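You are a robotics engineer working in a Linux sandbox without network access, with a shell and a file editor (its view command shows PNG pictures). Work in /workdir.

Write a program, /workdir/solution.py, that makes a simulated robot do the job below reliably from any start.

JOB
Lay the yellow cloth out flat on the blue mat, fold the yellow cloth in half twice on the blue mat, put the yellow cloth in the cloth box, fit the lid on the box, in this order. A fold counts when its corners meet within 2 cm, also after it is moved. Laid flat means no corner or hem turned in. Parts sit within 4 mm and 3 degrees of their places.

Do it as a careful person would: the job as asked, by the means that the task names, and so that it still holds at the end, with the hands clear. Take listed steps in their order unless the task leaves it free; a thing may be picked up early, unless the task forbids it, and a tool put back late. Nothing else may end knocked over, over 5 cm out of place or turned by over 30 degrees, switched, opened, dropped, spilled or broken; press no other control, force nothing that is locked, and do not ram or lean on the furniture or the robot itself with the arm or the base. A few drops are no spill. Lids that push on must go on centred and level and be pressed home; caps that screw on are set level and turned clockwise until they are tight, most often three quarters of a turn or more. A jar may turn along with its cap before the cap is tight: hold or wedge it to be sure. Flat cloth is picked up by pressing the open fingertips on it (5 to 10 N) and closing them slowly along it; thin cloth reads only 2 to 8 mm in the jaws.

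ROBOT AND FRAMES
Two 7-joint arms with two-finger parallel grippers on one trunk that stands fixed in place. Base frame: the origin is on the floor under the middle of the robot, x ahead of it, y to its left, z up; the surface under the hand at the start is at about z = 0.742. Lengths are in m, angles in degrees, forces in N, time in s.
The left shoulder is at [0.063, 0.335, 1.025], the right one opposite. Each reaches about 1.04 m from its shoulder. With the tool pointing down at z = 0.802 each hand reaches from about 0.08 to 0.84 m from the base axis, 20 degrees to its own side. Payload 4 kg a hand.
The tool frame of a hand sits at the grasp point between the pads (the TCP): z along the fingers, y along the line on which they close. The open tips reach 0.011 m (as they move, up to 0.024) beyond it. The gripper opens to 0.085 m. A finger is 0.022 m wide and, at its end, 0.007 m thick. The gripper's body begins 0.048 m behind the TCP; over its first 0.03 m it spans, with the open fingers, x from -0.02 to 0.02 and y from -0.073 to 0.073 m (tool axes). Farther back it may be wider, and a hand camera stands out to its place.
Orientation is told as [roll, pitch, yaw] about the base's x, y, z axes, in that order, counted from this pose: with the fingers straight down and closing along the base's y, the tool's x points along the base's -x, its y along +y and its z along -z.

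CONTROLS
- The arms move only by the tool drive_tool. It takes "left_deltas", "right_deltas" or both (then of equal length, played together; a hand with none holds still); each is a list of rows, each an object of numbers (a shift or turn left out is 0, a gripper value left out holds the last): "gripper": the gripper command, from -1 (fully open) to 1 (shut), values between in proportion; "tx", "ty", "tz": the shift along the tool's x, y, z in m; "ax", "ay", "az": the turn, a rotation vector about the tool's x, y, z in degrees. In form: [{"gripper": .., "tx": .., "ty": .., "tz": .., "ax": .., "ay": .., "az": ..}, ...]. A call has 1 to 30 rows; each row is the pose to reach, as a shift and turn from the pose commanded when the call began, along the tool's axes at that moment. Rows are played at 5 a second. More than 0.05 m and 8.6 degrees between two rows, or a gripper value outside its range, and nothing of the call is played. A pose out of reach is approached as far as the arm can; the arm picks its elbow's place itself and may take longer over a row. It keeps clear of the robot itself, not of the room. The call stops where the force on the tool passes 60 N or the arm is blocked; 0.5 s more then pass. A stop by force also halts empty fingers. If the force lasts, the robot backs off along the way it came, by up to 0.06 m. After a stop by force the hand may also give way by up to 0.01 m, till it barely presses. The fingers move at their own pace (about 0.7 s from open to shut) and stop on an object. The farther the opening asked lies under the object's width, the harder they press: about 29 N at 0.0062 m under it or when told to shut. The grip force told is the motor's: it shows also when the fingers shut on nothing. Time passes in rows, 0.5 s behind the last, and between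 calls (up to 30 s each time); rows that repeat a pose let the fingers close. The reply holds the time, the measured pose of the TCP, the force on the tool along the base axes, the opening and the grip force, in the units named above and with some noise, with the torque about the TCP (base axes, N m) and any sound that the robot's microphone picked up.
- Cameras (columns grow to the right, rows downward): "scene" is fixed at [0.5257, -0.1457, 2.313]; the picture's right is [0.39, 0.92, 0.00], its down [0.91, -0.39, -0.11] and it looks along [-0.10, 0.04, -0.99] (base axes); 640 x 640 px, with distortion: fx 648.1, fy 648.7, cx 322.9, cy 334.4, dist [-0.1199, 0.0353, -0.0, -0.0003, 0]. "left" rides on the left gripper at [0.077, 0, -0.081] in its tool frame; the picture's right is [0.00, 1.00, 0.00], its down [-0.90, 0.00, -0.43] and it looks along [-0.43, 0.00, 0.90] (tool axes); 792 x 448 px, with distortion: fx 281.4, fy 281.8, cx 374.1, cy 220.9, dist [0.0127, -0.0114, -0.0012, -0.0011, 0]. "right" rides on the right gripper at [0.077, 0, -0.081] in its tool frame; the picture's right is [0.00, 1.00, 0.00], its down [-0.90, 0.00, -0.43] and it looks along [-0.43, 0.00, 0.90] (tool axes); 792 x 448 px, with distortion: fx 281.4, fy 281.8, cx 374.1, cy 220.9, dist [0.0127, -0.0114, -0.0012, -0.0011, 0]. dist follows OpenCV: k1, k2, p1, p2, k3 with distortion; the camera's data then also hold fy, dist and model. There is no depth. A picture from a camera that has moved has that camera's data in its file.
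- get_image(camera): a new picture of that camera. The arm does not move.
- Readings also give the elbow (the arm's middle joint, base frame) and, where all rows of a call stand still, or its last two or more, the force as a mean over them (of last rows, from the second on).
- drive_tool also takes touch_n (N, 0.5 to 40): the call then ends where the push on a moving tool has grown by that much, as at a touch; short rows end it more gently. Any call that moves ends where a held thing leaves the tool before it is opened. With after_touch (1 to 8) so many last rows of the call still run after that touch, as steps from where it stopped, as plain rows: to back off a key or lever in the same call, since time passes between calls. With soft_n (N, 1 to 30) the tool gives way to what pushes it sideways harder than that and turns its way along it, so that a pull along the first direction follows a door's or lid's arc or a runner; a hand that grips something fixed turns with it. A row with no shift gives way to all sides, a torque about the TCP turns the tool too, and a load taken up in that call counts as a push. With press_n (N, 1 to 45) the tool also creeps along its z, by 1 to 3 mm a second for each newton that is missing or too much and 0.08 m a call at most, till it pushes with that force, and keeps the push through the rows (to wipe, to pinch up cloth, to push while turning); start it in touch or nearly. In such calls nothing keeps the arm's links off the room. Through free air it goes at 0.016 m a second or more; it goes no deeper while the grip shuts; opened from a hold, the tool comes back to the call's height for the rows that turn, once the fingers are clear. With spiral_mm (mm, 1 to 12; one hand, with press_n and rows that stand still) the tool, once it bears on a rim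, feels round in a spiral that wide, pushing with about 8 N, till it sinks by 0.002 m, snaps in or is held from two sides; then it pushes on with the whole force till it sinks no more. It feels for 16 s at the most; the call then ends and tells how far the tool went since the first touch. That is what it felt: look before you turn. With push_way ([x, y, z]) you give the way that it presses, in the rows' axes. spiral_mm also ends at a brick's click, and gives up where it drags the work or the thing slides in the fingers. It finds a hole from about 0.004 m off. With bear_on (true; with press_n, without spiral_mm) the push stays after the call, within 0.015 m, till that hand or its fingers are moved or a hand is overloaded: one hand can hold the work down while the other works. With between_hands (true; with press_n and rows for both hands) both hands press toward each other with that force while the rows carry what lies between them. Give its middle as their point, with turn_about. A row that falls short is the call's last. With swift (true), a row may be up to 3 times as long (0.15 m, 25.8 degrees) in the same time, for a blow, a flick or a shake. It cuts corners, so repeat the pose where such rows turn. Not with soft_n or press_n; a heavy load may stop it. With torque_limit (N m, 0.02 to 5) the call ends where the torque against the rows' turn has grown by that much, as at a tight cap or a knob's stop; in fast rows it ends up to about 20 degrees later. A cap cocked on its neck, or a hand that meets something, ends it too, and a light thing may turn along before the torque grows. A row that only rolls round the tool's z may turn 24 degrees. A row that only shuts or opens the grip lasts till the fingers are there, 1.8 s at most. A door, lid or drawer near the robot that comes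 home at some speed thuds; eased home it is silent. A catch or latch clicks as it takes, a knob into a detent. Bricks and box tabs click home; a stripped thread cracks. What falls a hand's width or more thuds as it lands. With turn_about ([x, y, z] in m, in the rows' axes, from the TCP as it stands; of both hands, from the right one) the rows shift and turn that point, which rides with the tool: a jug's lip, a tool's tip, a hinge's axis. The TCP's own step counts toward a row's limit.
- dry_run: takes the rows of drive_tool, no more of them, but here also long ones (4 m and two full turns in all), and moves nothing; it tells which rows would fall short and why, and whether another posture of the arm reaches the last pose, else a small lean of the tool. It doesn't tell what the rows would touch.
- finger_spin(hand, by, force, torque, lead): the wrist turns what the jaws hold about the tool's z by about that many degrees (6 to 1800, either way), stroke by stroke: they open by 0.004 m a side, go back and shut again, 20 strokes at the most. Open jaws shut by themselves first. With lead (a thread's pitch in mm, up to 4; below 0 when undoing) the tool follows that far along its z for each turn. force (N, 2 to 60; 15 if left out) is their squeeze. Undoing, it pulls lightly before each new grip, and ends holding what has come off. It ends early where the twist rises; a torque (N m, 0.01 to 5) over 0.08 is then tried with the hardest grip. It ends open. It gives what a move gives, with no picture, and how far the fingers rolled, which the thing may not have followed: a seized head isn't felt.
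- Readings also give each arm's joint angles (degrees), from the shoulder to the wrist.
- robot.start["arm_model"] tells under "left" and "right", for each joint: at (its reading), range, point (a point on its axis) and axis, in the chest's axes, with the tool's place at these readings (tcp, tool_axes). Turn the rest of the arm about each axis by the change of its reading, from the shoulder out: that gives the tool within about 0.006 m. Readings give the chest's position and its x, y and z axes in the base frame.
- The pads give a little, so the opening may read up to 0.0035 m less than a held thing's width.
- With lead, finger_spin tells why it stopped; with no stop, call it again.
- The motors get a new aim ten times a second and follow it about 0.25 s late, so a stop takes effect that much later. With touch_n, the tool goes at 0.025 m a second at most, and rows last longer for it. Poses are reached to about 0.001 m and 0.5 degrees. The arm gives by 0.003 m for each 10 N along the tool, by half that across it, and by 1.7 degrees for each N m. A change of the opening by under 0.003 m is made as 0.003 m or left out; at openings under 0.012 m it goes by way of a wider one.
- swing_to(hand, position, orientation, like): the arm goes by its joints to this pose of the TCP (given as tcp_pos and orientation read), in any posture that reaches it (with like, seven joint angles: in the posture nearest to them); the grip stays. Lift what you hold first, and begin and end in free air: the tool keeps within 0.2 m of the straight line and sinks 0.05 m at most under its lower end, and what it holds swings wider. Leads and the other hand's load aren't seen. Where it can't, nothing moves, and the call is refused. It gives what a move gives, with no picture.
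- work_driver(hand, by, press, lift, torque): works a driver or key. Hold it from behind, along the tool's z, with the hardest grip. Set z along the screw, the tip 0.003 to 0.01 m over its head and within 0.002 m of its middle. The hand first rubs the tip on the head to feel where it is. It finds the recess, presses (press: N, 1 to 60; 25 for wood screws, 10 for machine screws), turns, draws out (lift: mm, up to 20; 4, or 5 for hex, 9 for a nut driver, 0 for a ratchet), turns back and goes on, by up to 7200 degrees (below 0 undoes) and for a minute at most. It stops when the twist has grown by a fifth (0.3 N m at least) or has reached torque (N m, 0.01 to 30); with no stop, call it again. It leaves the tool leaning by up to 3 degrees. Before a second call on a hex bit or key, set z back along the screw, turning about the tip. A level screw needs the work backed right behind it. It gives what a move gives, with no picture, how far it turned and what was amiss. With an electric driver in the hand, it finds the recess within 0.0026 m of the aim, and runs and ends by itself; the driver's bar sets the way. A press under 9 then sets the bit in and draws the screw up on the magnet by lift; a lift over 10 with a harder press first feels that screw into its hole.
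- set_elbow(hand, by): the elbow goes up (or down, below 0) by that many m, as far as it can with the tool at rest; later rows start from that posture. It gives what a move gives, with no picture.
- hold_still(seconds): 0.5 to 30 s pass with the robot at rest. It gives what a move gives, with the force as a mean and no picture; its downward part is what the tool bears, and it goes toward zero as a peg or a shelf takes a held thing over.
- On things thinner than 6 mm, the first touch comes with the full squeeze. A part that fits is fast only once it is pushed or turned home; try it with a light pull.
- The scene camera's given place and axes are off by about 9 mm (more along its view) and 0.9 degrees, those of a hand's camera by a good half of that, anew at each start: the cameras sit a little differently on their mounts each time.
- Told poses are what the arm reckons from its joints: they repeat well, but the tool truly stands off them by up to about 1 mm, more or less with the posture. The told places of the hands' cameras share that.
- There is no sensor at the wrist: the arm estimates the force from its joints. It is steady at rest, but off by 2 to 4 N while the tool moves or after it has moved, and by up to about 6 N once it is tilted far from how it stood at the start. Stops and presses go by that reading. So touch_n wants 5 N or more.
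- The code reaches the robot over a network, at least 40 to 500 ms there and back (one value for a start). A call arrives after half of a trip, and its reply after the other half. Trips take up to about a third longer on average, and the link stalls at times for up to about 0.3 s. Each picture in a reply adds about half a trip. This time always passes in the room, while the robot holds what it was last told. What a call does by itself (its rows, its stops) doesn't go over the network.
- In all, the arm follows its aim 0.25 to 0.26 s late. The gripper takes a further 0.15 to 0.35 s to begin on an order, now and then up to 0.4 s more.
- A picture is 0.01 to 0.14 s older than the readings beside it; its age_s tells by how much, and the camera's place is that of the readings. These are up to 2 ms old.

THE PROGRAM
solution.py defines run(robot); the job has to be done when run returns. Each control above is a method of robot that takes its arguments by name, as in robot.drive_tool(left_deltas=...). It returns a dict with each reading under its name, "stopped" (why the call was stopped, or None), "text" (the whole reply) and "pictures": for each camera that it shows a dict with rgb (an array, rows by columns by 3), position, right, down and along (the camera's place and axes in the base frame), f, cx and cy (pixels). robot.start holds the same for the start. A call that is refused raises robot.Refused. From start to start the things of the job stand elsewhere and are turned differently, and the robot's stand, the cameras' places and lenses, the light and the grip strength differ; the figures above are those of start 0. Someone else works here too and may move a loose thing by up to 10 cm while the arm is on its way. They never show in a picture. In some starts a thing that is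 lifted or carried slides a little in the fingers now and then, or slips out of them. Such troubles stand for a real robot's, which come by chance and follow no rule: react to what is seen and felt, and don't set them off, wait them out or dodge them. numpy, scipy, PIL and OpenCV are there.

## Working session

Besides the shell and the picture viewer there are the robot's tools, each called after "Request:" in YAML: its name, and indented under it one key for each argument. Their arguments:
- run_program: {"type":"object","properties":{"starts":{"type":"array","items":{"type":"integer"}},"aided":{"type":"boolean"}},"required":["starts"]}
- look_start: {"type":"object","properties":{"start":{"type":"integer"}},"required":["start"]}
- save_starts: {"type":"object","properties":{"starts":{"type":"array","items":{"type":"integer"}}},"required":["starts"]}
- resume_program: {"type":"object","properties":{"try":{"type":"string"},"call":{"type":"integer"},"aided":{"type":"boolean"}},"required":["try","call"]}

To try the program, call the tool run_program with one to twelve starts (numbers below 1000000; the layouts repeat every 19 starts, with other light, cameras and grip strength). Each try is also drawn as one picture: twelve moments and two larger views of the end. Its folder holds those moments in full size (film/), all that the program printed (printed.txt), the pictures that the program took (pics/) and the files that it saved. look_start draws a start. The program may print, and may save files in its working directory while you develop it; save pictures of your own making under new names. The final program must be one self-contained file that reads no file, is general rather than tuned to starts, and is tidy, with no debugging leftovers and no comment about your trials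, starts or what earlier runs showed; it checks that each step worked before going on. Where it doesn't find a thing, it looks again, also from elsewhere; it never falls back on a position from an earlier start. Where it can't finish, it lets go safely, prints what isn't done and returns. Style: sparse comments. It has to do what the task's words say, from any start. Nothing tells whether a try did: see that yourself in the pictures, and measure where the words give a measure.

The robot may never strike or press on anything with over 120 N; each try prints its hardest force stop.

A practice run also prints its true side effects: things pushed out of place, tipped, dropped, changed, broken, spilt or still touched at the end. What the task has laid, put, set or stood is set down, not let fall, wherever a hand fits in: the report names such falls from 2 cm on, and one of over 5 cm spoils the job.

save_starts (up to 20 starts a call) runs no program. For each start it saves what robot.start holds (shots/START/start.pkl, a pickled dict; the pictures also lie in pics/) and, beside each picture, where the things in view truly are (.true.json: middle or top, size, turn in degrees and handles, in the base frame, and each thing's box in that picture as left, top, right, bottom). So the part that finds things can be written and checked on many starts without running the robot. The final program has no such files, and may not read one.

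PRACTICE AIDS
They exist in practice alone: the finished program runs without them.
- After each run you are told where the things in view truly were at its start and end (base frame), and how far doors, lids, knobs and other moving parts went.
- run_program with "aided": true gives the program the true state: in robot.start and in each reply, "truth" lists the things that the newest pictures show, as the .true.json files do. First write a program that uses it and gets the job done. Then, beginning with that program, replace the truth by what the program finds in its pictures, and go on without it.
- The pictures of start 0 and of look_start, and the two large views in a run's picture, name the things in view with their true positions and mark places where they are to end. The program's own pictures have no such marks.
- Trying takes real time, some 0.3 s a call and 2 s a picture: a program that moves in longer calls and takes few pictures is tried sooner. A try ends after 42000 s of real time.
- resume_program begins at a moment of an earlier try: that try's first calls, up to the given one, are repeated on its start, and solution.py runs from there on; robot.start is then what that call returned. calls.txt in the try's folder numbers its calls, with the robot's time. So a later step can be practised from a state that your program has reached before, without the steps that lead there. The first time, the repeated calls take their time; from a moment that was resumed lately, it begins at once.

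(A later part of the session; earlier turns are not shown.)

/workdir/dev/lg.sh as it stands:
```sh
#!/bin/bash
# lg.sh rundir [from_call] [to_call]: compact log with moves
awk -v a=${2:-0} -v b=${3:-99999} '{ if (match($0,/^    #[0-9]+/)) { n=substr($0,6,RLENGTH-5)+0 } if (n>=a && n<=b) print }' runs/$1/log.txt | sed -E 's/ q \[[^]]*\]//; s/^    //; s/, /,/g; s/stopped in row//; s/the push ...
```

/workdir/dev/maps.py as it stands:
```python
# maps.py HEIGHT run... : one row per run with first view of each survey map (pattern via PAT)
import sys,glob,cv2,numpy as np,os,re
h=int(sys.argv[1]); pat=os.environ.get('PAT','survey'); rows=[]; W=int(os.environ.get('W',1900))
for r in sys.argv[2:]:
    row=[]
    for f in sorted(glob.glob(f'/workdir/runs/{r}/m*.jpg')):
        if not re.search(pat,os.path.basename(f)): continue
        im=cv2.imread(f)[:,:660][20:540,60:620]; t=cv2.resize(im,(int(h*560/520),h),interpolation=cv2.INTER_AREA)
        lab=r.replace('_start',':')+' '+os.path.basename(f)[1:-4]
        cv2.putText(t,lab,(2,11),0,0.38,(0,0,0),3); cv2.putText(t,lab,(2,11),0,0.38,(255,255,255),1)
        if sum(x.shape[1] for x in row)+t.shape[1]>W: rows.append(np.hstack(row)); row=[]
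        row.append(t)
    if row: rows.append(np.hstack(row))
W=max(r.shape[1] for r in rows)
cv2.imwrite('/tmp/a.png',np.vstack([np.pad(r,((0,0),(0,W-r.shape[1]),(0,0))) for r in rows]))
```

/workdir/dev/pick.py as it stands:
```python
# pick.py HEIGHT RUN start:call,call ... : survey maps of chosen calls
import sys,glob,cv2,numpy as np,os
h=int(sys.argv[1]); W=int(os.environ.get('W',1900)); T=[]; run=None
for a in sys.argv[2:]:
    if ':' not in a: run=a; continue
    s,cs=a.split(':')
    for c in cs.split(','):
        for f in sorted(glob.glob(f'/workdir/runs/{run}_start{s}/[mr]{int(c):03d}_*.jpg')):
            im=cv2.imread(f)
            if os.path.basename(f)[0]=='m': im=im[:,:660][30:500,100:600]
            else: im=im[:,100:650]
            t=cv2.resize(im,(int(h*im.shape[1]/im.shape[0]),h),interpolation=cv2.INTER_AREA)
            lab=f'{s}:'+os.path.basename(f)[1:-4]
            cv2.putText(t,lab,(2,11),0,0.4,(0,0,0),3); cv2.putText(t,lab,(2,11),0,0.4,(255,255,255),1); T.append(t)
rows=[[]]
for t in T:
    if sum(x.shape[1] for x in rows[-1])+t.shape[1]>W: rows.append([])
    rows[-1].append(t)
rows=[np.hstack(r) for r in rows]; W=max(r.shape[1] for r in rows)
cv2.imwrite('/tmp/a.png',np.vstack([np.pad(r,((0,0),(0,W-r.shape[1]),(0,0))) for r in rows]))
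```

```bash
cd /workdir && cat dev/mock.py dev/x12.py dev/x13.py dev/kin.py; cat dev/c.sh dev/l2.sh; nproc; ls runs 2>/dev/null | tail -15
```

```text
# smoke test with a kinematic robot and drawn pictures of a flat polygon
import sys; sys.path.insert(0,'/workdir/dev')
import off; from off import *
import pickle, traceback
class Refused(Exception): pass
class Mock:
    Refused=Refused
    def __init__(s,n):
        s.start=pickle.load(open(f'/workdir/shots/{n}/start.pkl','rb')); s.r=dict(s.start); s.calls=0
    def pose(s,h): return np.array(s.r[h+'_tcp_pos'],float),Rotation.from_euler('xyz',s.r[h+'_orientation'],degrees=True).as_matrix()@DOWN
    def put(s,h,p,R): s.r[h+'_tcp_pos']=p; s.r[h+'_orientation']=Rotation.from_matrix(R@DOWN).as_euler('xyz',degrees=True)
    def drive_tool(s,**k):
        s.calls+=1; s.r['stopped']=None; s.r['text']=''
        for h in HANDS:
            rows=k.get(h+'_deltas')
            if not rows: continue
            assert len(rows)<=30
            p,R=s.pose(h); lp,lR=p,R
            for row in rows:
                v=np.array([row.get(x,0) for x in ('tx','ty','tz','ax','ay','az')]); assert np.isfinite(v).all()
                q,Q=p+R@v[:3],R@Rotation.from_rotvec(v[3:],degrees=True).as_matrix()
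                if norm(q-lp)>0.05 or Rotation.from_matrix(lR.T@Q).magnitude()>np.radians(8.6): raise Refused('row too long')
                lp,lR=q,Q; s.put(h,q,Q)
                if 'gripper' in row: s.r[h+'_grip_width']=max(0.004,(1-row['gripper'])/2*OPEN)
                if 'touch_n' in k and (q+TIP*Q[:,2])[2]<TABLE_Z: s.r['stopped']='as was asked'; break
        return dict(s.r)
    def hold_still(s,**k): return dict(s.r)
    def swing_to(s,hand,position,orientation,like): s.r[hand+'_tcp_pos']=position; s.r[hand+'_orientation']=orientation; return dict(s.r)
    def get_image(s,camera):
        p,R=s.pose(camera); pic=dict(s.start['pictures'][camera])
        pic.update(position=p+R@[0.077,0,-0.081],right=R@[0,1,0],down=R@[-0.9026,0,-0.4305],along=R@[-0.4305,0,0.9026],dist=np.zeros(5))
        v=View(pic,s.job.frame,np.zeros(6)); u,w=np.meshgrid(np.arange(792),np.arange(448))
        xy=v.land(np.stack([(u-v.centre[0])/v.focal[0],(w-v.centre[1])/v.focal[1],u*0+1],-1),0)
        m=np.zeros((1400,1400),np.uint8); cv2.fillPoly(m,[np.int32(s.poly*1000+700)],1)
        ins=cv2.remap(m,np.float32(xy*1000+700),None,cv2.INTER_NEAREST)>0
        pic['rgb']=np.where(ins[...,None],[200,170,40],[40,70,130]); return {'pictures':{camera:pic}}
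def job(n=1,run='031_start1'):
    r=Mock(n); j=Job(r); r.job=j; fr,s=state(run); j.frame.origin,j.frame.axes=fr.origin,fr.axes
    j.lid=Slab(LID_PARK,0,LID,0.01,0.01); j.box=Slab(*s['box'],BOX,0.002,BOX_HEIGHT); j.measure_box=lambda:None
    for h in HANDS: j.arms.swing_home(h)
    return r,j
if __name__=='__main__':
    sq=lambda c,yaw,size: Slab(c,yaw,size,0,0).corners()
    for name,poly,f in (('spread',sq((-0.03,0.03),10,0.33),lambda j:j.spread(j.survey())),('spread2',sq((-0.03,0.03),40,(0.15,0.3)),lambda j:j.open_out(j.survey())),
        ('fetch',sq((-0.05,-0.34),0,0.18),lambda j:j.fetch(j.survey())),('f1',sq((-0.03,0.03),3,0.35),lambda j:j.fold_once(j.survey().folded(0))),
        ('f2',sq((-0.03,0.03),20,(0.178,0.35)),lambda j:j.fold_again(j.survey().folded(1))),('stow',sq((-0.03,0.03),20,0.178),lambda j:j.stow(j.survey().folded(2))),('w',sq((0,0),0,0.2),lambda j:j.withdraw())):
        r,j=job(); r.poly=poly
        try: f(j); print(name,'ok',r.calls)
        except Trouble as t: print(name,'trouble',t,r.calls); j.let_go()
        except Exception: print(name); traceback.print_exc()

def run(robot):
    job = dbg_resume(robot); arms = job.arms; _LIMIT[0] = _N[0] + 150
    try:
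        job.fold_once(job.survey().rectangle())
        job.fold_again(job.survey().rectangle())
        job.stow(job.survey().rectangle())
        dbg(job.cloth_in_box())
        job.fit_lid()
        job.withdraw()
    except Exception:
        dbg(_tb.format_exc()); print(_tb.format_exc()[-60:])

_LIMIT[0] = 32
import pickle,numpy as np
from scipy.spatial.transform import Rotation as Rot
AM=pickle.load(open('/workdir/shots/0/start.pkl','rb'))['arm_model']
def fk(h,q):
    m=AM[h]; P=np.array(list(m['point'])+[m['tcp']])+[0,0,1.025]; R=np.eye(3); t=np.zeros(3); out=[]
    for i in range(7):
        out.append(R@P[i]+t); a=np.array(m['axis'][i]); Q=Rot.from_rotvec(a/np.linalg.norm(a)*np.radians(q[i]-m['at'][i])).as_matrix()
        t=t+R@(P[i]-Q@P[i]); R=R@Q
    out.append(R@P[7]+t)
    return np.array(out),R@np.array(m['tool_axes']).T
#!/bin/bash
# c.sh RUN:START call... : raw log lines of calls
r=${1%%:*}; s=${1##*:}; shift
for n in "$@"; do grep "^    #$n " runs/${r}_start$s/log.txt | sed -E "s/^ +/$s:/; s/ t=[0-9.]+//; s/, /,/g" | cut -c1-${W:-200}; done
#!/bin/bash
# l2.sh RUN [from] [to]: short log without plain free moves
W=${W:-170} dev/lg.sh $1 $2 $3 | sed -E 's/ err [0-9.]+//; s/ t=[0-9.]+//; s/  [0-9]+ \(.* hand\): the force.*/ TOUCH/; s/ corners .*//' | grep -v "w 0.0853\|^  File\|^ *[~^]\|^self\.\|^job\.\|^raise\|^Traceback" | grep -v ",0.0[1-9][0-9]*\] yaw.*w 0.0 \|,0.0[1-9][0-9]*\] yaw.*w 0.0[3-9]"
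2
032_start8
032_start9
033_start0
034_start0
034_start10
034_start12
034_start14
034_start16
034_start18
034_start2
034_start3
034_start4
034_start6
034_start8
034_start9
```

```bash
cd /workdir && PAT='survey' python3 dev/maps.py 190 034_start9 034_start16 034_start2
```

```text
(no output)
```

View /tmp/a.png

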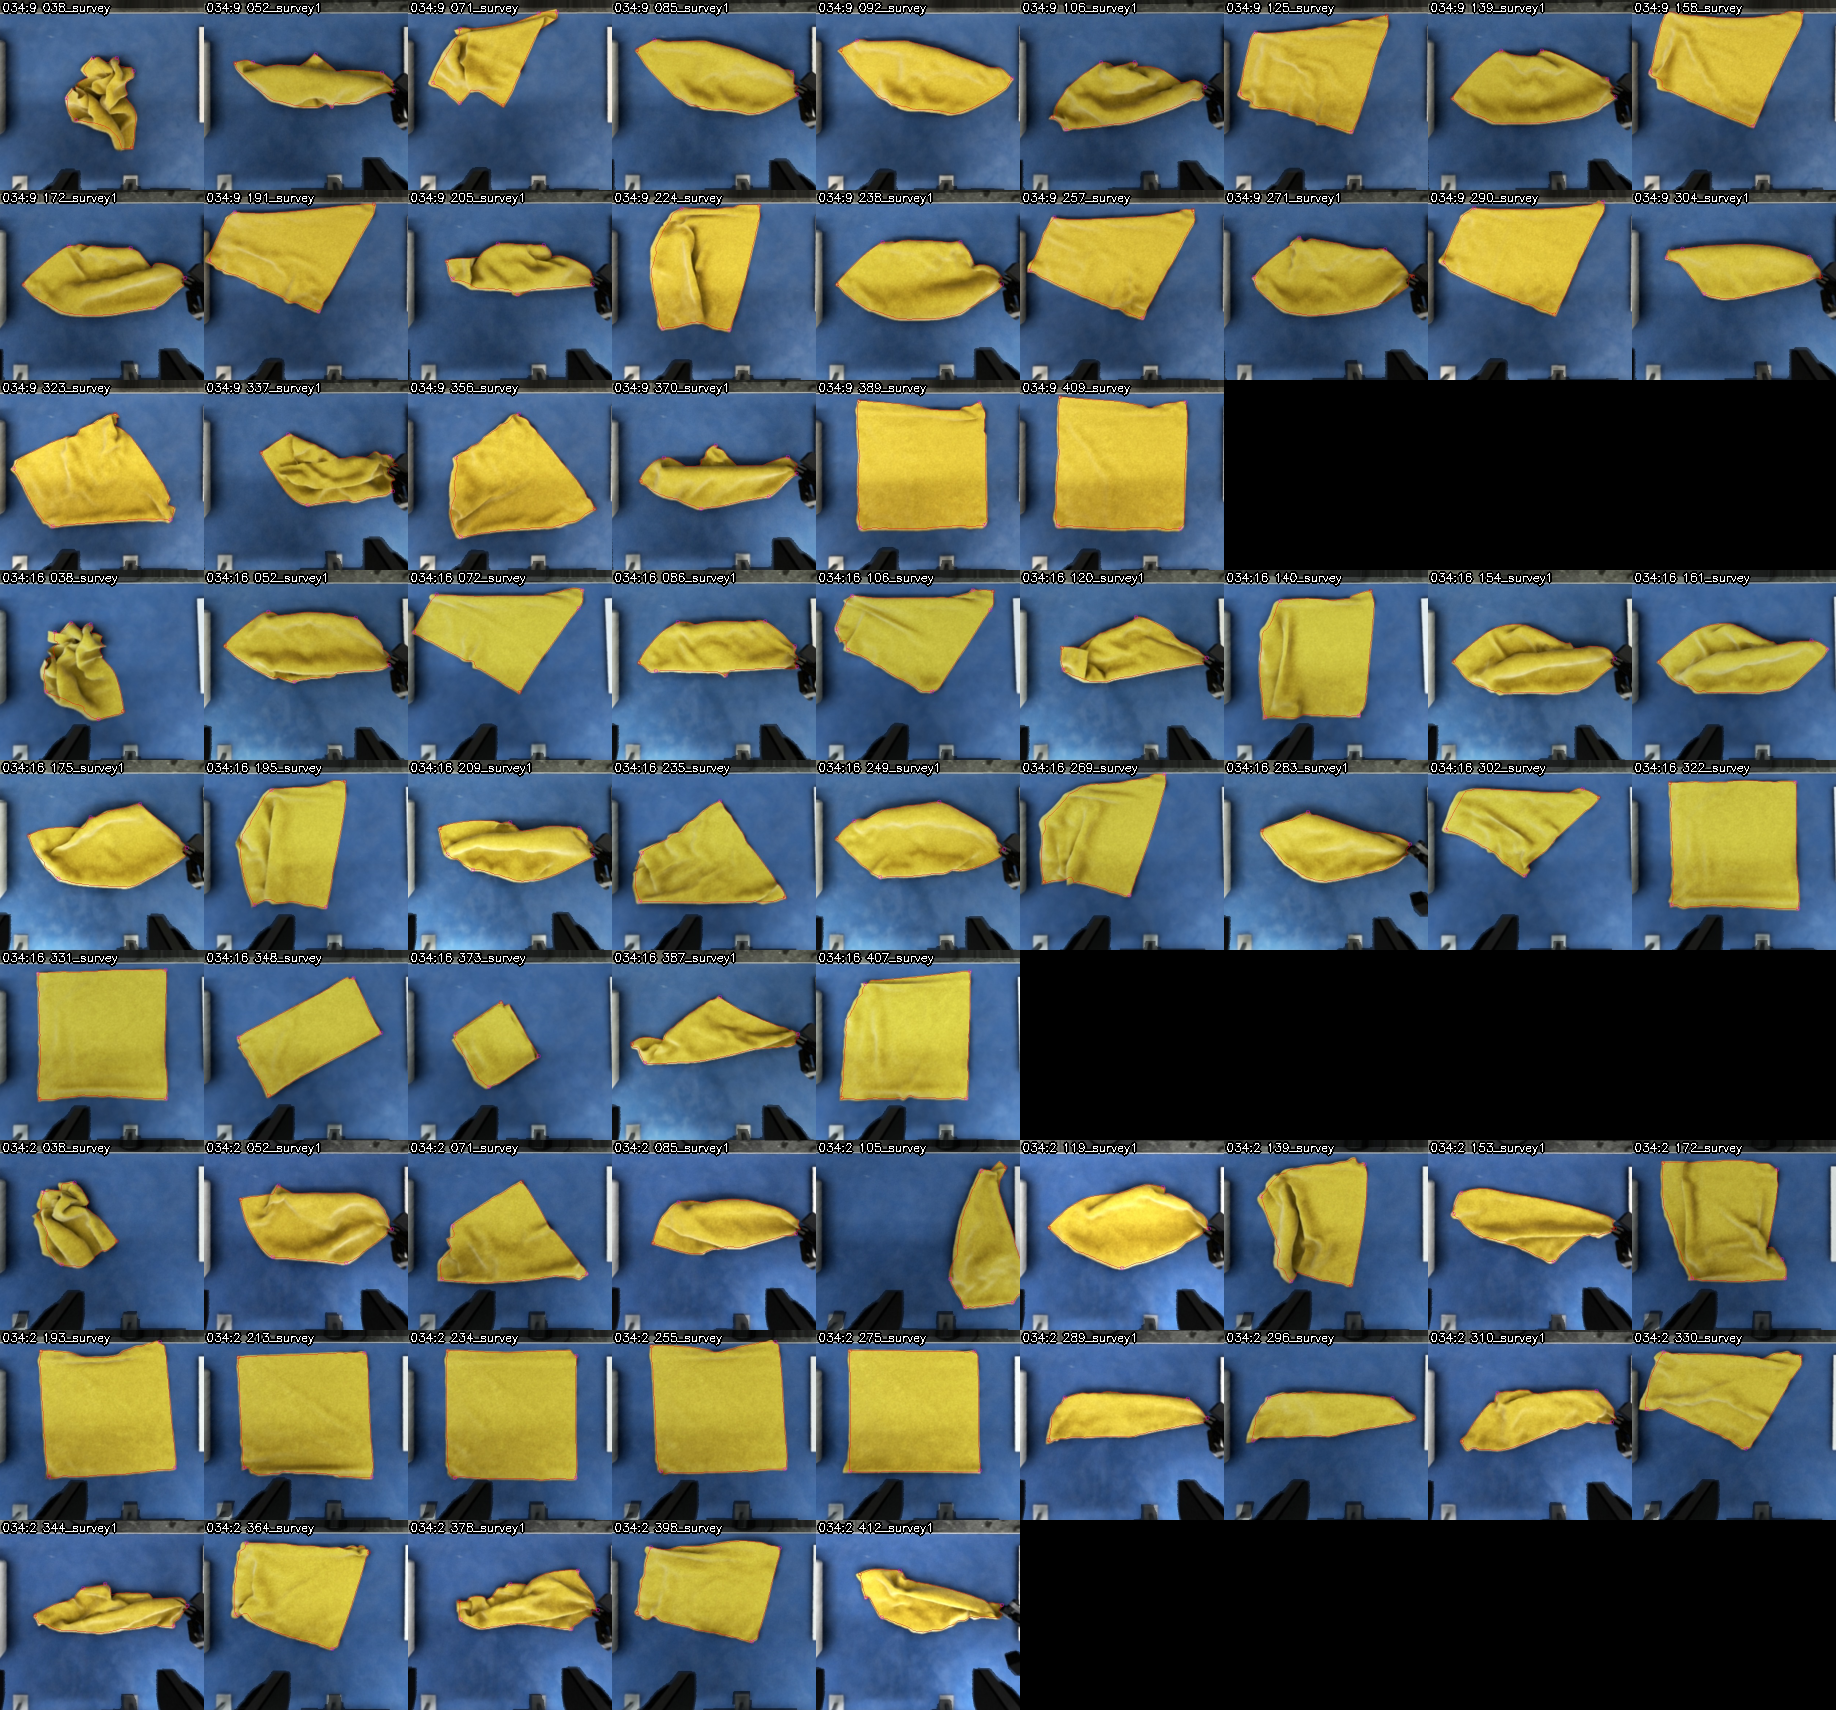

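```bash
cd /workdir && cat dev/grabs.py; python3 dev/grabs.py 034 0 8 12 16 | cut -c1-220; python3 dev/folds.py 034 | cut -c1-200
```

```text
# grabs.py RUNNO starts...: for each pinch: nearest true corner (index, distance mm, height), width/force
import sys,glob,re,numpy as np
for s in sys.argv[2:]:
    o=[]; last={}; k=None
    for l in open(f'/workdir/runs/{sys.argv[1]}_start{s}/log.txt'):
        if l.startswith('  TRUE cloth ['): k=np.array(eval(re.search(r'\[\[.*\]\]',l)[0]))*1000
        m=re.match(r'\[(\d+)\] survey cover (\S+)',l)
        if m: o.append(f'[{m[1]}]{m[2][2:4]}')
        m=re.match(r'\s+#(\d+) t=\S+ (\w) (\[.*?\]) .* w ([\d.]+) ([\d.]+) q',l)
        if not m: continue
        h,w,F=m[2],float(m[4]),float(m[5]); p=last.get(h,[1,1])
        if p[0]>0.02 and p[1]<0.013 and w<0.013 and k is not None and eval(m[3])[2]<0.03:
            d=np.linalg.norm(k[:,:2]-np.array(eval(m[3]))[:2]*1000,axis=1); o.append(f"{h}{d.argmin()}d{d.min():.0f}:{w*1000:.1f}/{F:.0f}")
        last[h]=[p[1],w]
    print(s,' '.join(o))
0 [38]24 l3d44:0.0/24 l3d47:1.6/29 r1d92:1.9/29 [81]51 l2d42:1.9/29 r1d41:1.9/28 [101]94 l3d39:1.9/29 r0d44:1.9/28 [124]97 l2d43:1.9/29 r1d44:1.9/28 [144]99 l3d172:1.9/28 r0d173:1.9/27 [161]52 l0d230:2.4/29 r3d167:2.4/28
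8 [38]25 l3d39:2.1/21 [59]44 l1d43:2.1/20 r3d119:1.8/20 [93]57 l1d50:2.1/21 r2d43:2.1/21 [116]90 l0d28:0.0/17 r2d25:0.0/17 [125]94 [135]94 l0d40:2.1/21 r3d41:2.1/20 [155]95 l1d13:2.1/21 r2d40:0.0/16 r2d35:2.4/4 [185]89 l
12 [38]28 l3d43:1.9/31 r2d60:1.9/31 [71]47 l3d42:1.9/31 r0d40:1.9/30 [92]94 l2d31:0.0/23 r0d26:0.0/22 [101]96 l3d24:0.0/22 r1d29:0.0/23 [110]98 l3d41:1.9/31 r0d41:1.9/31 [131]01 l3d174:1.9/31 r0d171:1.9/31 [148]52 [177]4
16 [38]30 l3d37:2.0/26 r1d114:2.0/27 [72]61 l3d47:2.0/28 r1d124:2.0/26 [106]62 l3d43:2.0/27 r0d59:2.8/27 [140]76 l3d42:2.0/27 [161]49 l3d47:2.0/26 r0d112:2.4/26 [195]64 l3d42:2.0/27 r0d105:0.0/22 r1d101:2.0/24 [235]58 l3
0 first  [144] 346x356@0 (-208 -133 1) (140 -137 1) (141 217 1) (-209 220 1) top 0.009 gaps []
       -- 154 pinch (-220 -57 1) (71 -174 1) (201 157 1) (-96 275 1) top 30 1.9/28 1.9/27
       -- 156 hang (-181 -127 35) (-184 -114 5) (-173 240 24) (-175 227 25) top 199 1.9/28 1.9/27
    -> [161] 186x363@9 (-96 -129 1) (-125 -117 1) (-108 239 2) (-114 224 1) top 0.014 gaps [15,32]
0 second
       -- 179 pinch (-98 -101 1) (-127 -85 1) (-92 226 2) (-98 204 2) top 39 2.4/29 2.4/28
       TROUBLE the lower layer has not come along 54.8/0 55.1/0
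    -> [194] 187x319@6 (-90 -108 1) (-121 -94 1) (-105 222 2) (-109 202 2) top 0.033 gaps [20,32]
4 first  [133] 346x354@-2 (-224 200 1) (-214 -141 1) (113 -149 1) (111 205 1) top 0.013 gaps []
       -- 143 pinch (-118 276 3) (-242 -44 1) (22 -174 1) (168 152 1) top 29 2.0/26 2.0/29
       -- 145 hang (-187 232 7) (-182 -109 45) (-189 -106 30) (-193 245 39) top 198 2.0/26 2.0/29
    -> [150] 191x361@20 (-125 236 5) (-101 -108 1) (-108 -107 1) (-90 250 1) top 0.016 gaps [7,37]
8 first  [259] 349x359@1 (155 215 2) (-197 217 1) (-196 -134 1) (150 -137 4) top 0.015 gaps []
       -- 269 pinch (210 151 3) (-86 269 1) (-216 -61 1) (74 -178 5) top 30 2.1/8 11.5/20
       -- 271 hang (-144 233 23) (-147 222 24) (-156 -130 39) (-153 -121 22) top 199 2.1/9 11.5/21
    -> [276] 180x363@20 (-87 235 1) (-92 225 1) (-82 -127 3) (-95 -122 1) top 0.013 gaps [10,14]
8 second
       -- 294 pinch (-83 211 1) (-82 200 2) (-74 -102 3) (-88 -100 1) top 36 2.4/20 9.5/21
       -- 297 hang (5 160 1) (-71 162 39) (-60 147 22) (23 96 1) top 206 2.4/21 9.5/20
    -> [302] 208x206@15 (-1 112 18) (-80 75 2) (-72 86 1) (27 79 0) top 0.026 gaps [13,47,77,88,100,107]
10 first  [131] 353x357@2 (152 208 1) (150 -146 8) (-201 -145 7) (-195 210 1) top 0.009 gaps []
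       -- 141 pinch (204 149 1) (72 -184 8) (-226 -69 8) (-90 261 1) top 30 1.9/37 1.9/37
       -- 143 hang (-193 232 25) (-179 -123 24) (-201 -127 25) (-193 228 25) top 199 1.9/38 1.9/37
    -> [148] 182x359@9 (-102 234 1) (-108 -123 1) (-109 -126 9) (-109 229 1) top 0.015 gaps [7,8]
12 first  [131] 352x357@0 (-221 -137 1) (130 -138 1) (130 220 1) (-225 218 5) top 0.007 gaps []
       -- 141 pinch (-246 -44 1) (49 -170 1) (187 160 1) (-107 284 6) top 30 1.9/31 1.9/31
       -- 143 hang (-176 -115 24) (-162 -114 23) (-162 242 22) (-166 240 23) top 200 1.9/31 1.9/31
    -> [148] 181x358@30 (-96 -115 2) (-88 -116 1) (-90 242 1) (-98 239 6) top 0.016 gaps [8,9]
12 first  [318] 349x355@-2 (-220 -145 3) (133 -133 1) (136 211 5) (-215 211 7) top 0.010 gaps []
       -- 328 pinch (-248 -13 4) (17 -178 1) (214 117 1) (-53 286 6) top 32 1.9/25 1.9/31
       -- 330 hang (-159 -118 29) (-155 -109 26) (-150 242 23) (-160 239 24) top 202 1.9/25 1.9/31
    -> [335] 180x359@33 (-94 -117 6) (-95 -109 3) (-87 246 3) (-96 238 10) top 0.015 gaps [9,14]
12 second
       -- 358 pinch (-90 -97 5) (-92 -90 4) (-88 228 3) (-93 211 10) top 41 1.9/30 9.9/28
       -- 361 hang (-81 150 22) (-23 107 7) (35 147 3) (-76 165 39) top 205 1.9/31 9.9/29
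    -> [366] 220x206@30 (-75 105 1) (-13 74 3) (39 140 12) (-81 92 6) top 0.038 gaps [15,69,70,85]
16 first  [331] 354x352@0 (131 -133 1) (127 217 4) (-228 216 1) (-220 -136 5) top 0.012 gaps []
       -- 341 pinch (60 -171 2) (187 162 4) (-112 279 1) (-233 -53 5) top 29 2.0/27 2.0/21
       -- 343 hang (-173 -105 4) (-170 249 25) (-175 236 23) (-184 -111 38) top 198 2.0/27 2.0/21
    -> [348] 185x360@29 (-110 -108 1) (-98 249 1) (-107 235 1) (-85 -116 6) top 0.016 gaps [15,27]
16 second
       -- 365 pinch (-117 -75 1) (-94 221 1) (-101 205 1) (-96 -83 6) top 38 2.4/27 3.6/27
       -- 368 hang (-106 166 35) (-94 177 31) (-101 183 55) (-79 157 29) top 204 2.4/27 3.6/27
    -> [373] 186x180@32 (-111 88 1) (-93 103 1) (-104 86 2) (-90 96 1) top 0.028 gaps [6,6,18,20,22,22]
```

```bash
cd /workdir && dev/l2.sh 034_start16 331 373 | cut -c1-190; python3 dev/pick.py 300 034 16:339,340,341,342,343,348,358,359,360,361,362,363,364,365,366,367,368,373; ls runs/034_start16/r*.jpg
```

```text
edge left [-0.0019,0.1779,-0.1782]
edge right [-0.0026,0.1763,-0.1737]
#337 l [-0.0512,0.201,-0.0017] yaw 90 F [0.5,1.2,0.6] w 0.0476 0.2 TOUCH
#338 r [-0.0489,-0.1166,-0.0021] yaw -90 F [-1.3,-1.9,0.6] w 0.0472 0.5 TOUCH
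#339 l [-0.0512,0.2004,0.0009] yaw 90 F [0.5,0.7,3.4] w 0.002 26.8 
#339 r [-0.0495,-0.1166,0.0008] yaw -90 F [-0.7,-1.6,4.3] w 0.0072 2.5 
#340 l [-0.0524,0.2006,0.015] yaw 90 F [0.1,0.9,-1.4] w 0.002 26.8 
#340 r [-0.0496,-0.1169,0.0149] yaw -90 F [0.5,-1.9,-1.4] w 0.002 20.9 
-- 341 pinch (60 -171 2) (187 162 4) (-112 279 1) (-233 -53 5) top 29 gaps []
#342 l [-0.2621,0.108,0.1849] yaw 120 F [2.2,0.1,-1.7] w 0.002 26.9 
#342 r [-0.0996,-0.1673,0.1843] yaw -60 F [-0.2,-0.6,-0.9] w 0.002 20.7 
-- 343 hang (-173 -105 4) (-170 249 25) (-175 236 23) (-184 -111 38) top 198 gaps [14,36]
#344 l [-0.0654,0.2236,0.0111] yaw 120 F [-0.4,1.5,-0.8] w 0.002 27.1 
#344 r [0.0949,-0.0536,0.0105] yaw -60 F [1.1,-1.8,-1.6] w 0.002 21.0 
#346 l [-0.0899,0.1917,0.3289] yaw 0 F [1.1,1.1,-1.0] w 0.0852 0.0 
#346 r [-0.091,-0.1091,0.3293] yaw -0 F [2.0,-0.5,-0.7] w 0.084 0.0 
[348] survey cover 0.524 rect 0.185x0.360 yaw 29 misfit 0.013
  TRUE cloth [[-0.044,-0.149,0.001],[-0.207,0.17,0.001],[-0.208,0.154,0.001],[-0.018,-0.143,0.006]] open 0.51 top 0.016 gaps [15,27]
STEP the second fold
edge left [-0.0057,0.1793,-0.1808]
edge right [-0.0027,0.1808,-0.1837]
#354 r [-0.115,0.0133,-0.0018] yaw 29 F [-0.3,-1.9,4.0] w 0.0484 2.9 TOUCH
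#355 r [-0.1034,0.0176,0.0086] yaw 29 F [0.8,-2.0,-1.3] w 0.056 0.0 
edge right [-0.0012,0.1791,-0.1821]
-- 359 bare (-114 -106 1) (-93 251 1) (-105 230 1) (-91 -110 6) top 17 gaps [23,24]
#361 l [0.016,0.0867,-0.0026] yaw 209 F [-0.6,1.1,1.9] w 0.0552 0.3 TOUCH
#362 r [-0.1166,0.015,-0.0011] yaw 29 F [0.1,-3.4,-0.3] w 0.0548 0.4 TOUCH
#363 l [0.0166,0.0864,0.0017] yaw 209 F [-0.2,1.1,1.7] w 0.0052 4.1 
#363 r [-0.1164,0.0151,0.0032] yaw 29 F [1.1,-1.6,3.1] w 0.006 4.9 
#364 l [0.0167,0.0866,0.015] yaw 209 F [0.3,1.1,-2.6] w 0.0024 27.0 
#364 r [-0.1167,0.0149,0.0144] yaw 29 F [0.8,-1.9,-2.2] w 0.0036 27.2 
-- 365 pinch (-117 -75 1) (-94 221 1) (-101 205 1) (-96 -83 6) top 38 gaps [17,23]
#367 l [-0.0338,0.1825,0.1857] yaw 211 F [-0.3,-1.0,-1.3] w 0.0024 26.9 
#367 r [-0.1667,0.107,0.1849] yaw 30 F [2.6,-1.5,-1.5] w 0.0036 26.7 
-- 368 hang (-106 166 35) (-94 177 31) (-101 183 55) (-79 157 29) top 204 gaps [16,25,25,26,29,43]
#369 l [0.0767,-0.014,0.0125] yaw 211 F [-1.0,2.8,2.5] w 0.0024 26.8 
#369 r [-0.0563,-0.0881,0.0106] yaw 30 F [1.5,-0.4,1.2] w 0.0036 27.1 
#371 l [-0.0897,0.1911,0.3304] yaw 0 F [-0.2,-0.5,-0.3] w 0.0852 0.0 
#371 r [-0.0889,-0.1092,0.3293] yaw -0 F [1.1,-1.9,-1.7] w 0.0852 0.1 
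[373] survey cover 0.260 rect 0.186x0.180 yaw 32 misfit 0.014
  TRUE cloth [[-0.141,0.016,0.001],[-0.134,0.038,0.001],[-0.135,0.018,0.002],[-0.128,0.034,0.001]] open 0.26 top 0.028 gaps [6,6,18,20,22,22]
STEP open
runs/034_start16/r341_pinch_r.jpg
runs/034_start16/r343_hang_r.jpg
runs/034_start16/r359_bare_r.jpg
runs/034_start16/r365_pinch_r.jpg
runs/034_start16/r368_hang_r.jpg
```

View /tmp/a.png

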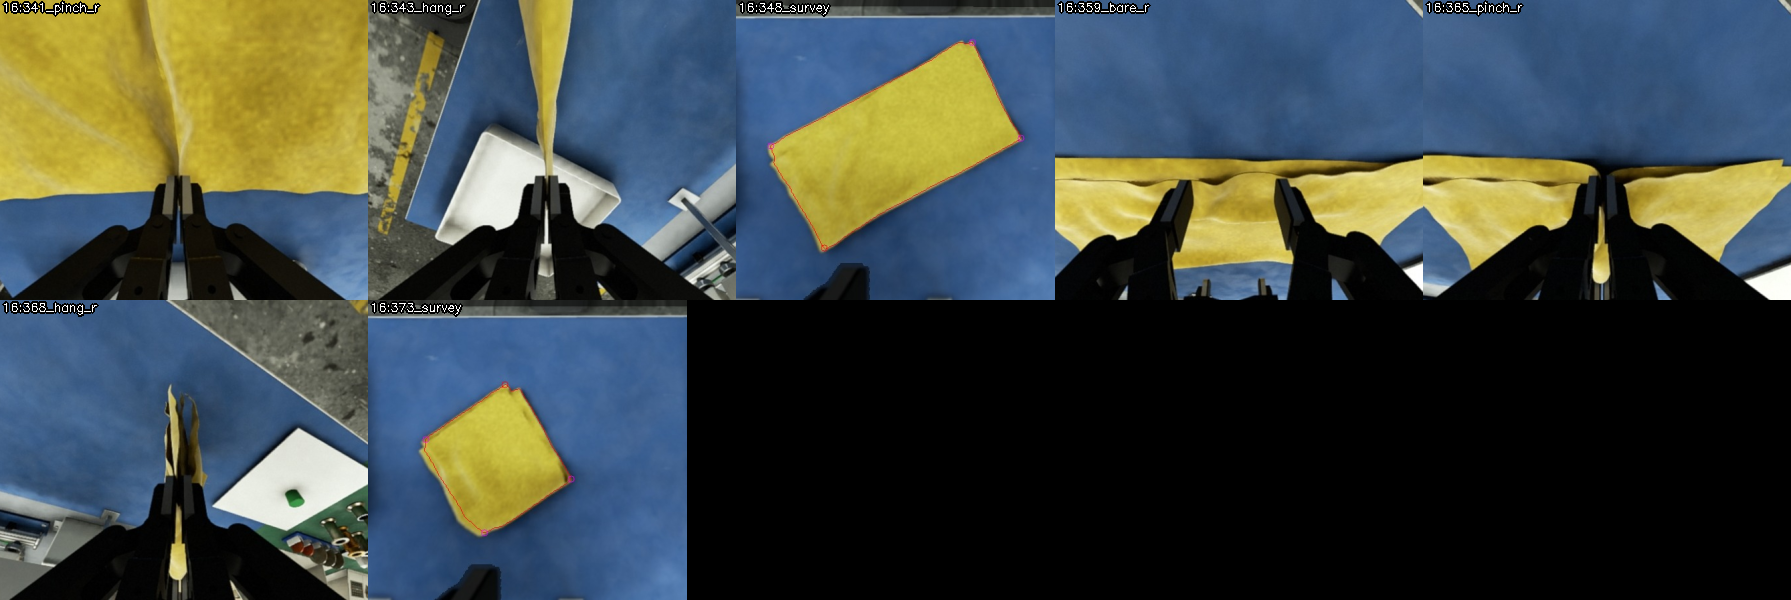

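```bash
cd /workdir && sed -n '1,125p' runs/034_start16/calls.txt | cut -c1-110; tail -2 runs/034_start16/calls.txt; cat runs/034_start16/printed.txt | head -30
```

```text
1 1.5 s drive_tool
2 3.9 s swing_to
3 6.2 s swing_to
4 6.2 s get_image
5 6.3 s get_image
6 8.9 s drive_tool
7 8.9 s get_image
8 9.1 s get_image
9 14.2 s drive_tool
10 14.2 s get_image
11 14.4 s get_image
12 17.0 s drive_tool
13 17.1 s get_image
14 17.2 s get_image
15 19.8 s drive_tool
16 19.9 s get_image
17 20.0 s get_image
18 22.4 s drive_tool
19 22.4 s get_image
20 22.6 s get_image
21 24.1 s drive_tool
22 27.1 s drive_tool
23 27.8 s drive_tool
24 27.9 s get_image
25 28.7 s drive_tool
26 28.8 s get_image
27 30.8 s drive_tool
28 32.4 s drive_tool
29 33.3 s drive_tool
30 33.5 s get_image
31 36.4 s drive_tool
32 38.5 s drive_tool
33 39.8 s drive_tool
34 43.6 s drive_tool
35 43.7 s get_image
36 46.9 s drive_tool
37 47.0 s get_image
38 47.1 s get_image
39 50.4 s drive_tool
40 52.8 s drive_tool
41 52.8 s get_image
42 54.3 s drive_tool
43 55.1 s drive_tool
44 56.8 s drive_tool
45 59.5 s drive_tool
46 60.6 s drive_tool
47 67.2 s drive_tool
48 70.2 s drive_tool
49 73.8 s drive_tool
50 73.9 s get_image
51 76.2 s drive_tool
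52 76.3 s get_image
53 77.9 s drive_tool
54 83.0 s drive_tool
55 83.0 s get_image
56 84.5 s drive_tool
57 85.3 s drive_tool
58 87.0 s drive_tool
59 94.1 s drive_tool
60 95.7 s drive_tool
61 99.4 s drive_tool
62 103.1 s drive_tool
63 109.8 s drive_tool
64 111.6 s drive_tool
65 112.3 s drive_tool
66 113.9 s drive_tool
67 115.5 s drive_tool
68 118.2 s drive_tool
69 119.7 s drive_tool
70 122.9 s drive_tool
71 123.0 s get_image
72 123.2 s get_image
73 125.8 s drive_tool
74 128.9 s drive_tool
75 129.0 s get_image
76 130.4 s drive_tool
77 131.2 s drive_tool
78 132.9 s drive_tool
79 135.5 s drive_tool
80 136.7 s drive_tool
81 143.4 s drive_tool
82 146.9 s drive_tool
83 149.7 s drive_tool
84 149.8 s get_image
85 151.6 s drive_tool
86 151.6 s get_image
87 153.2 s drive_tool
88 157.4 s drive_tool
89 157.5 s get_image
90 159.0 s drive_tool
91 159.7 s drive_tool
92 161.5 s drive_tool
93 164.1 s drive_tool
94 165.3 s drive_tool
95 168.8 s drive_tool
96 172.4 s drive_tool
97 179.1 s drive_tool
98 180.8 s drive_tool
99 181.6 s drive_tool
100 183.2 s drive_tool
101 184.8 s drive_tool
102 187.6 s drive_tool
103 189.1 s drive_tool
104 192.7 s drive_tool
105 192.7 s get_image
106 192.8 s get_image
107 196.2 s drive_tool
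108 199.3 s drive_tool
109 199.4 s get_image
110 200.9 s drive_tool
111 201.6 s drive_tool
112 203.3 s drive_tool
113 205.7 s drive_tool
114 206.8 s drive_tool
115 213.4 s drive_tool
116 217.2 s drive_tool
117 219.9 s drive_tool
118 220.0 s get_image
119 221.7 s drive_tool
120 221.7 s get_image
121 223.2 s drive_tool
122 227.4 s drive_tool
123 227.4 s get_image
124 229.1 s drive_tool
125 229.8 s drive_tool
419 873.5 s drive_tool
420 874.2 s drive_tool
  ^^^^^^^^^^^^^^^^^^^^^^^^^^^^^^^^
RuntimeError: call limit
```

```bash
cd /workdir && cat dev/posture.py; python3 dev/posture.py 034 | cut -c1-260; cat dev/sides.py; cat dev/zoom.py; cat dev/folds.py; cp -r src dev/src_v2
```

```text
import sys,glob,re,numpy as np
for f in sorted(glob.glob(f'/workdir/runs/{sys.argv[1]}*/log.txt'),key=lambda f:int(re.search(r'start(\d+)',f)[1])):
    q={}; o={'l':[],'r':[]}
    for l in open(f):
        m=re.match(r'\s+#(\d+) t=\S+ (\w) .* q (\[.*?\])',l)
        if m: q[m[2]]=eval(m[3])
        if re.match(r'\[\d+\] survey ',l):
            for h in q: o[h].append('%d,%d'%tuple(q[h][1:3]))
    for h in o: print(f.split('/')[-2][9:],h,' '.join(o[h][:12:2]))
0 l 23,-65 36,-89 31,-80 28,-76 28,-75 30,-81
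0 r 7,-75 -5,-112 -5,-112 -3,-134 3,-51 28,-101
2 l 24,-58 31,-76 31,-75 24,-62 20,-48 22,-54
2 r 27,-59 24,-48 23,-46 22,-44 21,-38 22,-42
3 l 
3 r 
4 l 33,-56 33,-55 30,-44 30,-44 31,-48 29,-43
4 r 26,-57 23,-46 22,-42 22,-44 21,-37 22,-41
6 l 19,-55 20,-56 25,-72 28,-78 33,-86 27,-77
6 r 42,-51 40,-43 38,-32 38,-31 38,-33 38,-32
8 l 6,-79 16,-95 44,-117 39,-112 32,-106 42,-115
8 r 22,-68 19,-64 17,-53 16,-53 16,-50 16,-53
9 l 32,-52 38,-69 38,-69 41,-75 44,-81 41,-77
9 r 44,-49 43,-45 42,-39 42,-36 42,-37 41,-28
10 l 12,-60 36,-100 -9,-132 -8,-135 -8,-137 -9,-135
10 r 15,-69 19,-74 16,-69 16,-68 16,-69 16,-68
12 l 27,-57 23,-45 24,-48 26,-56 25,-51 25,-52
12 r 34,-54 32,-44 32,-44 31,-39 31,-40 32,-45
14 l 
14 r 
16 l 27,-54 32,-67 31,-64 31,-64 33,-69 30,-61
16 r 42,-50 41,-44 40,-40 39,-32 39,-36 38,-30
18 l 27,-55 28,-58 26,-54 32,-70 37,-79 35,-76
18 r 38,-52 36,-46 36,-42 34,-37 34,-38 35,-38
# sides.py RUNNO starts...: true side lengths (01 12 23 30), diagonals, corner heights at surveys with cover > 85%
import sys,glob,re,numpy as np
for s in sys.argv[2:]:
    L=open(f'/workdir/runs/{sys.argv[1]}_start{s}/log.txt').read().split('\n'); step=''
    for i,l in enumerate(L):
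        if l.startswith('STEP'): step=l[5:14]
        m=re.match(r'\[(\d+)\] survey cover (\S+)',l)
        if m and float(m[2])>0.85:
            k=np.array(eval(re.search(r'\[\[.*\]\]',L[i+1])[0]))*1000; d=lambda a,b:int(np.linalg.norm(k[a]-k[b])); c=k.mean(0)
            print(s,m[1],step,m[2],' '.join(('F' if p[0]>c[0] else 'N')+('L' if p[1]>c[1] else 'R')+'%d %d'%(p[2],d(j,(j+1)%4)) for j,p in enumerate(k)),'|',d(0,2),d(1,3))
# zoom.py RUN start:call:x,y ... : crops of maps round a place (mat frame), all views
import sys,glob,cv2,numpy as np,os
T=[]; R=int(os.environ.get('R',60)); S=int(os.environ.get('S',200))
for a in sys.argv[1:]:
    if ':' not in a: run=a; continue
    s,c,xy=a.split(':'); x,y=eval(xy)
    for f in sorted(glob.glob(f'/workdir/runs/{run}_start{s}/m{int(c):03d}_*.jpg')):
        im=cv2.imread(f); k=0 if (y>0.04 or im.shape[1]<700) else 1
        im=np.pad(im[:,660*k:660*k+660],((R,R),(R,R),(0,0))); r,q=int((x+0.3)*1000)+R,int((y+0.3)*1000)+R
        t=cv2.resize(im[r-R:r+R,q-R:q+R],(S,S),interpolation=cv2.INTER_CUBIC); cv2.putText(t,f'{s}:{c}',(2,11),0,0.4,(255,255,255),1); T.append(t)
n=1800//S; T+=[T[0]*0]*(-len(T)%n if len(T)>n else 0)
cv2.imwrite('/tmp/a.png',np.vstack([np.hstack(T[i:i+n]) for i in range(0,len(T),n)]))
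# folds.py RUNNO: true corners before and after each fold, in the axes of the outline, mm
import sys,glob,re,numpy as np
for f in sorted(glob.glob(f'/workdir/runs/{sys.argv[1]}*/log.txt'),key=lambda f:int(re.search(r'start(\d+)',f)[1])):
    L=open(f).read().split('\n'); on=False; prev=''; tag=f.split('/')[-2].split('start')[1]; W={}
    for i,l in enumerate(L):
        m=re.match(r'\s+#(\d+) t=\S+ (\w) .* w ([\d.]+) ([\d.]+) q',l)
        if m: W[m[2]]='%.1f/%.0f'%(float(m[3])*1000,float(m[4]))
        m=re.match(r'\[(\d+)\] (survey|boxed) cover (\S+) rect (\S+)x(\S+) yaw (\S+) misfit (\S+)',l)
        if m and 'TRUE cloth' in L[i+1]:
            k=np.array(eval(re.search(r'\[\[.*\]\]',L[i+1])[0])); a=np.radians(float(m[6])); R=np.array([[np.cos(a),-np.sin(a)],[np.sin(a),np.cos(a)]])
            k[:,:2]=k[:,:2]@R
            prev=f"[{m[1]}] {m[4][2:]}x{m[5][2:]}@{m[6]} "+' '.join('(%d %d %d)'%tuple(p*1000) for p in k)+' '+L[i+1][L[i+1].find('top'):].replace(', ',',')
            if on: print('    ->',prev); on=False
        elif re.match('STEP (the|put)',l): on=True; head=f'{tag} {l[9:15]}'+(' '+prev if 'first' in l else '')
        elif on and l.startswith('TROUBLE') and head: on=False
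        elif on and re.match(r'-- \d+ (%s)|TROUBLE|MISS'%(sys.argv[2] if len(sys.argv)>2 else 'pinch|hang|gather'),l):
            if head: print(head); head=''
            print('      ',re.sub(' gaps.*','',l)[:100],W['l'],W['r'])
```

```bash
cd /workdir && for a in "034_start0 161 179" "034_start8 276 294" "034_start12 148 168" "034_start12 335 358"; do echo == $a; dev/l2.sh $a | grep -v TRUE | cut -c1-130 | head -16; done; python3 dev/zoom.py 034 12:151:-0.1,0 12:156:-0.1,0 12:157:-0.1,0 12:161:-0.1,0 12:162:-0.1,0 12:166:-0.1,0 12:167:-0.1,0 12:168:-0.1,0 12:152:-0.1,0 12:153:-0.1,0 12:158:-0.1,0 12:163:-0.1,0 12:177:-0.1,0; ls runs/034_start12/m1[4-7]*
```

```text
== 034_start0 161 179
#162 r [-0.1004,-0.0457,0.2221] yaw 4 F [0.1,0.5,-1.3] w 0.0724 0.2 
edge left [-0.0091,0.1782,-0.1817]
edge right [-0.0021,0.1818,-0.1824]
#168 r [-0.1147,0.0382,-0.0032] yaw 9 F [0.1,-0.5,0.8] w 0.0551 0.7 TOUCH
#169 r [-0.1018,0.0407,0.0093] yaw 9 F [-1.5,-0.4,-1.0] w 0.0551 0.0 
edge right [-0.0015,0.1816,-0.1819]
-- 173 bare (-99 -126 1) (-128 -116 1) (-104 241 2) (-111 225 1) top 15 gaps [17,30]
#175 l [0.0332,0.0604,-0.0033] yaw 189 F [0.1,0.2,0.4] w 0.0548 0.2 TOUCH
#176 r [-0.1147,0.0415,-0.0012] yaw 9 F [-0.6,0.2,0.6] w 0.0551 0.2 TOUCH
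#177 l [0.0327,0.0602,0.0009] yaw 189 F [0.1,2.9,3.5] w 0.0065 6.4 
#177 r [-0.1138,0.0399,0.0034] yaw 8 F [-0.8,-3.2,9.0] w 0.0024 29.2 
#178 l [0.0324,0.0605,0.0158] yaw 189 F [0.1,1.4,-0.6] w 0.0024 28.9 
#178 r [-0.1145,0.0408,0.0144] yaw 8 F [-0.5,-0.0,-0.7] w 0.0024 28.4 
-- 179 pinch (-98 -101 1) (-127 -85 1) (-92 226 2) (-98 204 2) top 39 gaps [23,33]
== 034_start8 276 294
#277 r [-0.0917,-0.071,0.2579] yaw 6 F [0.3,-0.8,2.0] w 0.0763 0.0 
edge left [-0.0014,0.1805,-0.1818]
edge right [-0.0022,0.1828,-0.1814]
#283 r [-0.094,0.0226,-0.0028] yaw 20 F [0.3,1.0,1.7] w 0.0549 0.3 TOUCH
#284 r [-0.0814,0.0267,0.0096] yaw 19 F [0.7,-1.1,0.5] w 0.0549 0.1 
edge right [-0.001,0.1804,-0.1821]
-- 288 bare (-90 234 1) (-92 220 2) (-82 -125 3) (-95 -124 1) top 13 gaps [12,14]
#290 l [0.0469,0.0733,-0.0033] yaw 200 F [0.3,1.0,2.5] w 0.0556 0.8 TOUCH
#291 r [-0.0944,0.0258,-0.0006] yaw 19 F [0.2,-0.5,3.2] w 0.0549 0.2 TOUCH
#292 l [0.048,0.0737,0.0014] yaw 199 F [-0.2,1.0,6.3] w 0.0028 20.3 
#292 r [-0.0944,0.0264,0.0032] yaw 19 F [1.7,-0.5,6.6] w 0.0101 20.8 
#293 l [0.047,0.0745,0.0152] yaw 199 F [0.4,1.2,-1.0] w 0.0024 20.5 
#293 r [-0.0947,0.0254,0.0149] yaw 19 F [0.7,0.4,1.2] w 0.0095 21.2 
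-- 294 pinch (-83 211 1) (-82 200 2) (-74 -102 3) (-88 -100 1) top 36 gaps [11,14]
== 034_start12 148 168
edge left [-0.0096,0.1809,-0.1809]
edge right [0.0012,0.179,-0.1783]
#154 r [-0.108,0.0106,-0.0039] yaw 30 F [-0.5,1.3,1.5] w 0.0549 0.3 TOUCH
#155 r [-0.0965,0.0158,0.0094] yaw 30 F [-0.5,-0.1,-0.6] w 0.0549 0.0 
edge right [-0.0084,0.1765,-0.1773]
#160 r [-0.1012,0.0139,-0.0038] yaw 30 F [-0.5,-0.4,1.7] w 0.0549 0.1 TOUCH
#161 r [-0.0912,0.0203,0.0099] yaw 30 F [1.2,0.8,-1.7] w 0.0549 0.1 
edge right [-0.0067,0.1757,-0.1763]
#166 r [-0.0975,0.0173,-0.0038] yaw 30 F [0.4,0.1,1.0] w 0.0549 0.6 TOUCH
#167 r [-0.0863,0.0236,0.0097] yaw 30 F [-0.8,0.8,-0.6] w 0.0549 0.0 
edge right [-0.0076,0.1755,-0.1758]
TROUBLE the two layers do not lie edge on edge
== 034_start12 335 358
edge left [-0.0113,0.1811,-0.1792]
edge right [0.0013,0.1796,-0.1803]
#341 r [-0.108,0.0046,-0.004] yaw 33 F [0.1,0.7,1.3] w 0.0552 0.2 TOUCH
#342 r [-0.0977,0.0114,0.0095] yaw 33 F [0.9,1.5,1.1] w 0.0552 0.1 
edge right [-0.0079,0.179,-0.1795]
#347 r [-0.1028,0.0084,-0.0039] yaw 33 F [0.3,1.8,1.1] w 0.0555 0.4 TOUCH
#348 r [-0.0924,0.0152,0.0098] yaw 33 F [0.3,1.1,-0.4] w 0.0552 0.1 
edge right [-0.0025,0.1788,-0.1776]
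-- 352 bare (-90 -115 6) (-92 -110 3) (-94 241 1) (-103 232 9) top 14 gaps [6,14]
#354 l [0.0107,0.0852,-0.0027] yaw 213 F [-2.2,0.2,3.0] w 0.0552 0.1 TOUCH
#355 r [-0.1026,0.0104,-0.0021] yaw 33 F [-1.1,1.8,0.9] w 0.0555 0.5 TOUCH
#356 l [0.0099,0.0849,0.0015] yaw 213 F [-1.8,0.5,4.0] w 0.0019 30.7 
#356 r [-0.1019,0.0108,0.0019] yaw 33 F [0.2,1.3,3.5] w 0.0099 29.1 
#357 l [0.0097,0.0854,0.015] yaw 213 F [-1.4,-0.5,1.4] w 0.0019 30.3 
#357 r [-0.1026,0.0098,0.0144] yaw 33 F [-0.4,1.4,-1.5] w 0.0099 28.3 
-- 358 pinch (-90 -97 5) (-92 -90 4) (-88 228 3) (-93 211 10) top 41 gaps [7,19]
runs/034_start12/m148_survey.jpg
runs/034_start12/m150_edge.jpg
runs/034_start12/m151_edge.jpg
runs/034_start12/m157_edge.jpg
runs/034_start12/m163_edge.jpg
runs/034_start12/m169_edge.jpg
runs/034_start12/m177_survey.jpg
runs/034_start12/m179_close.jpg
```

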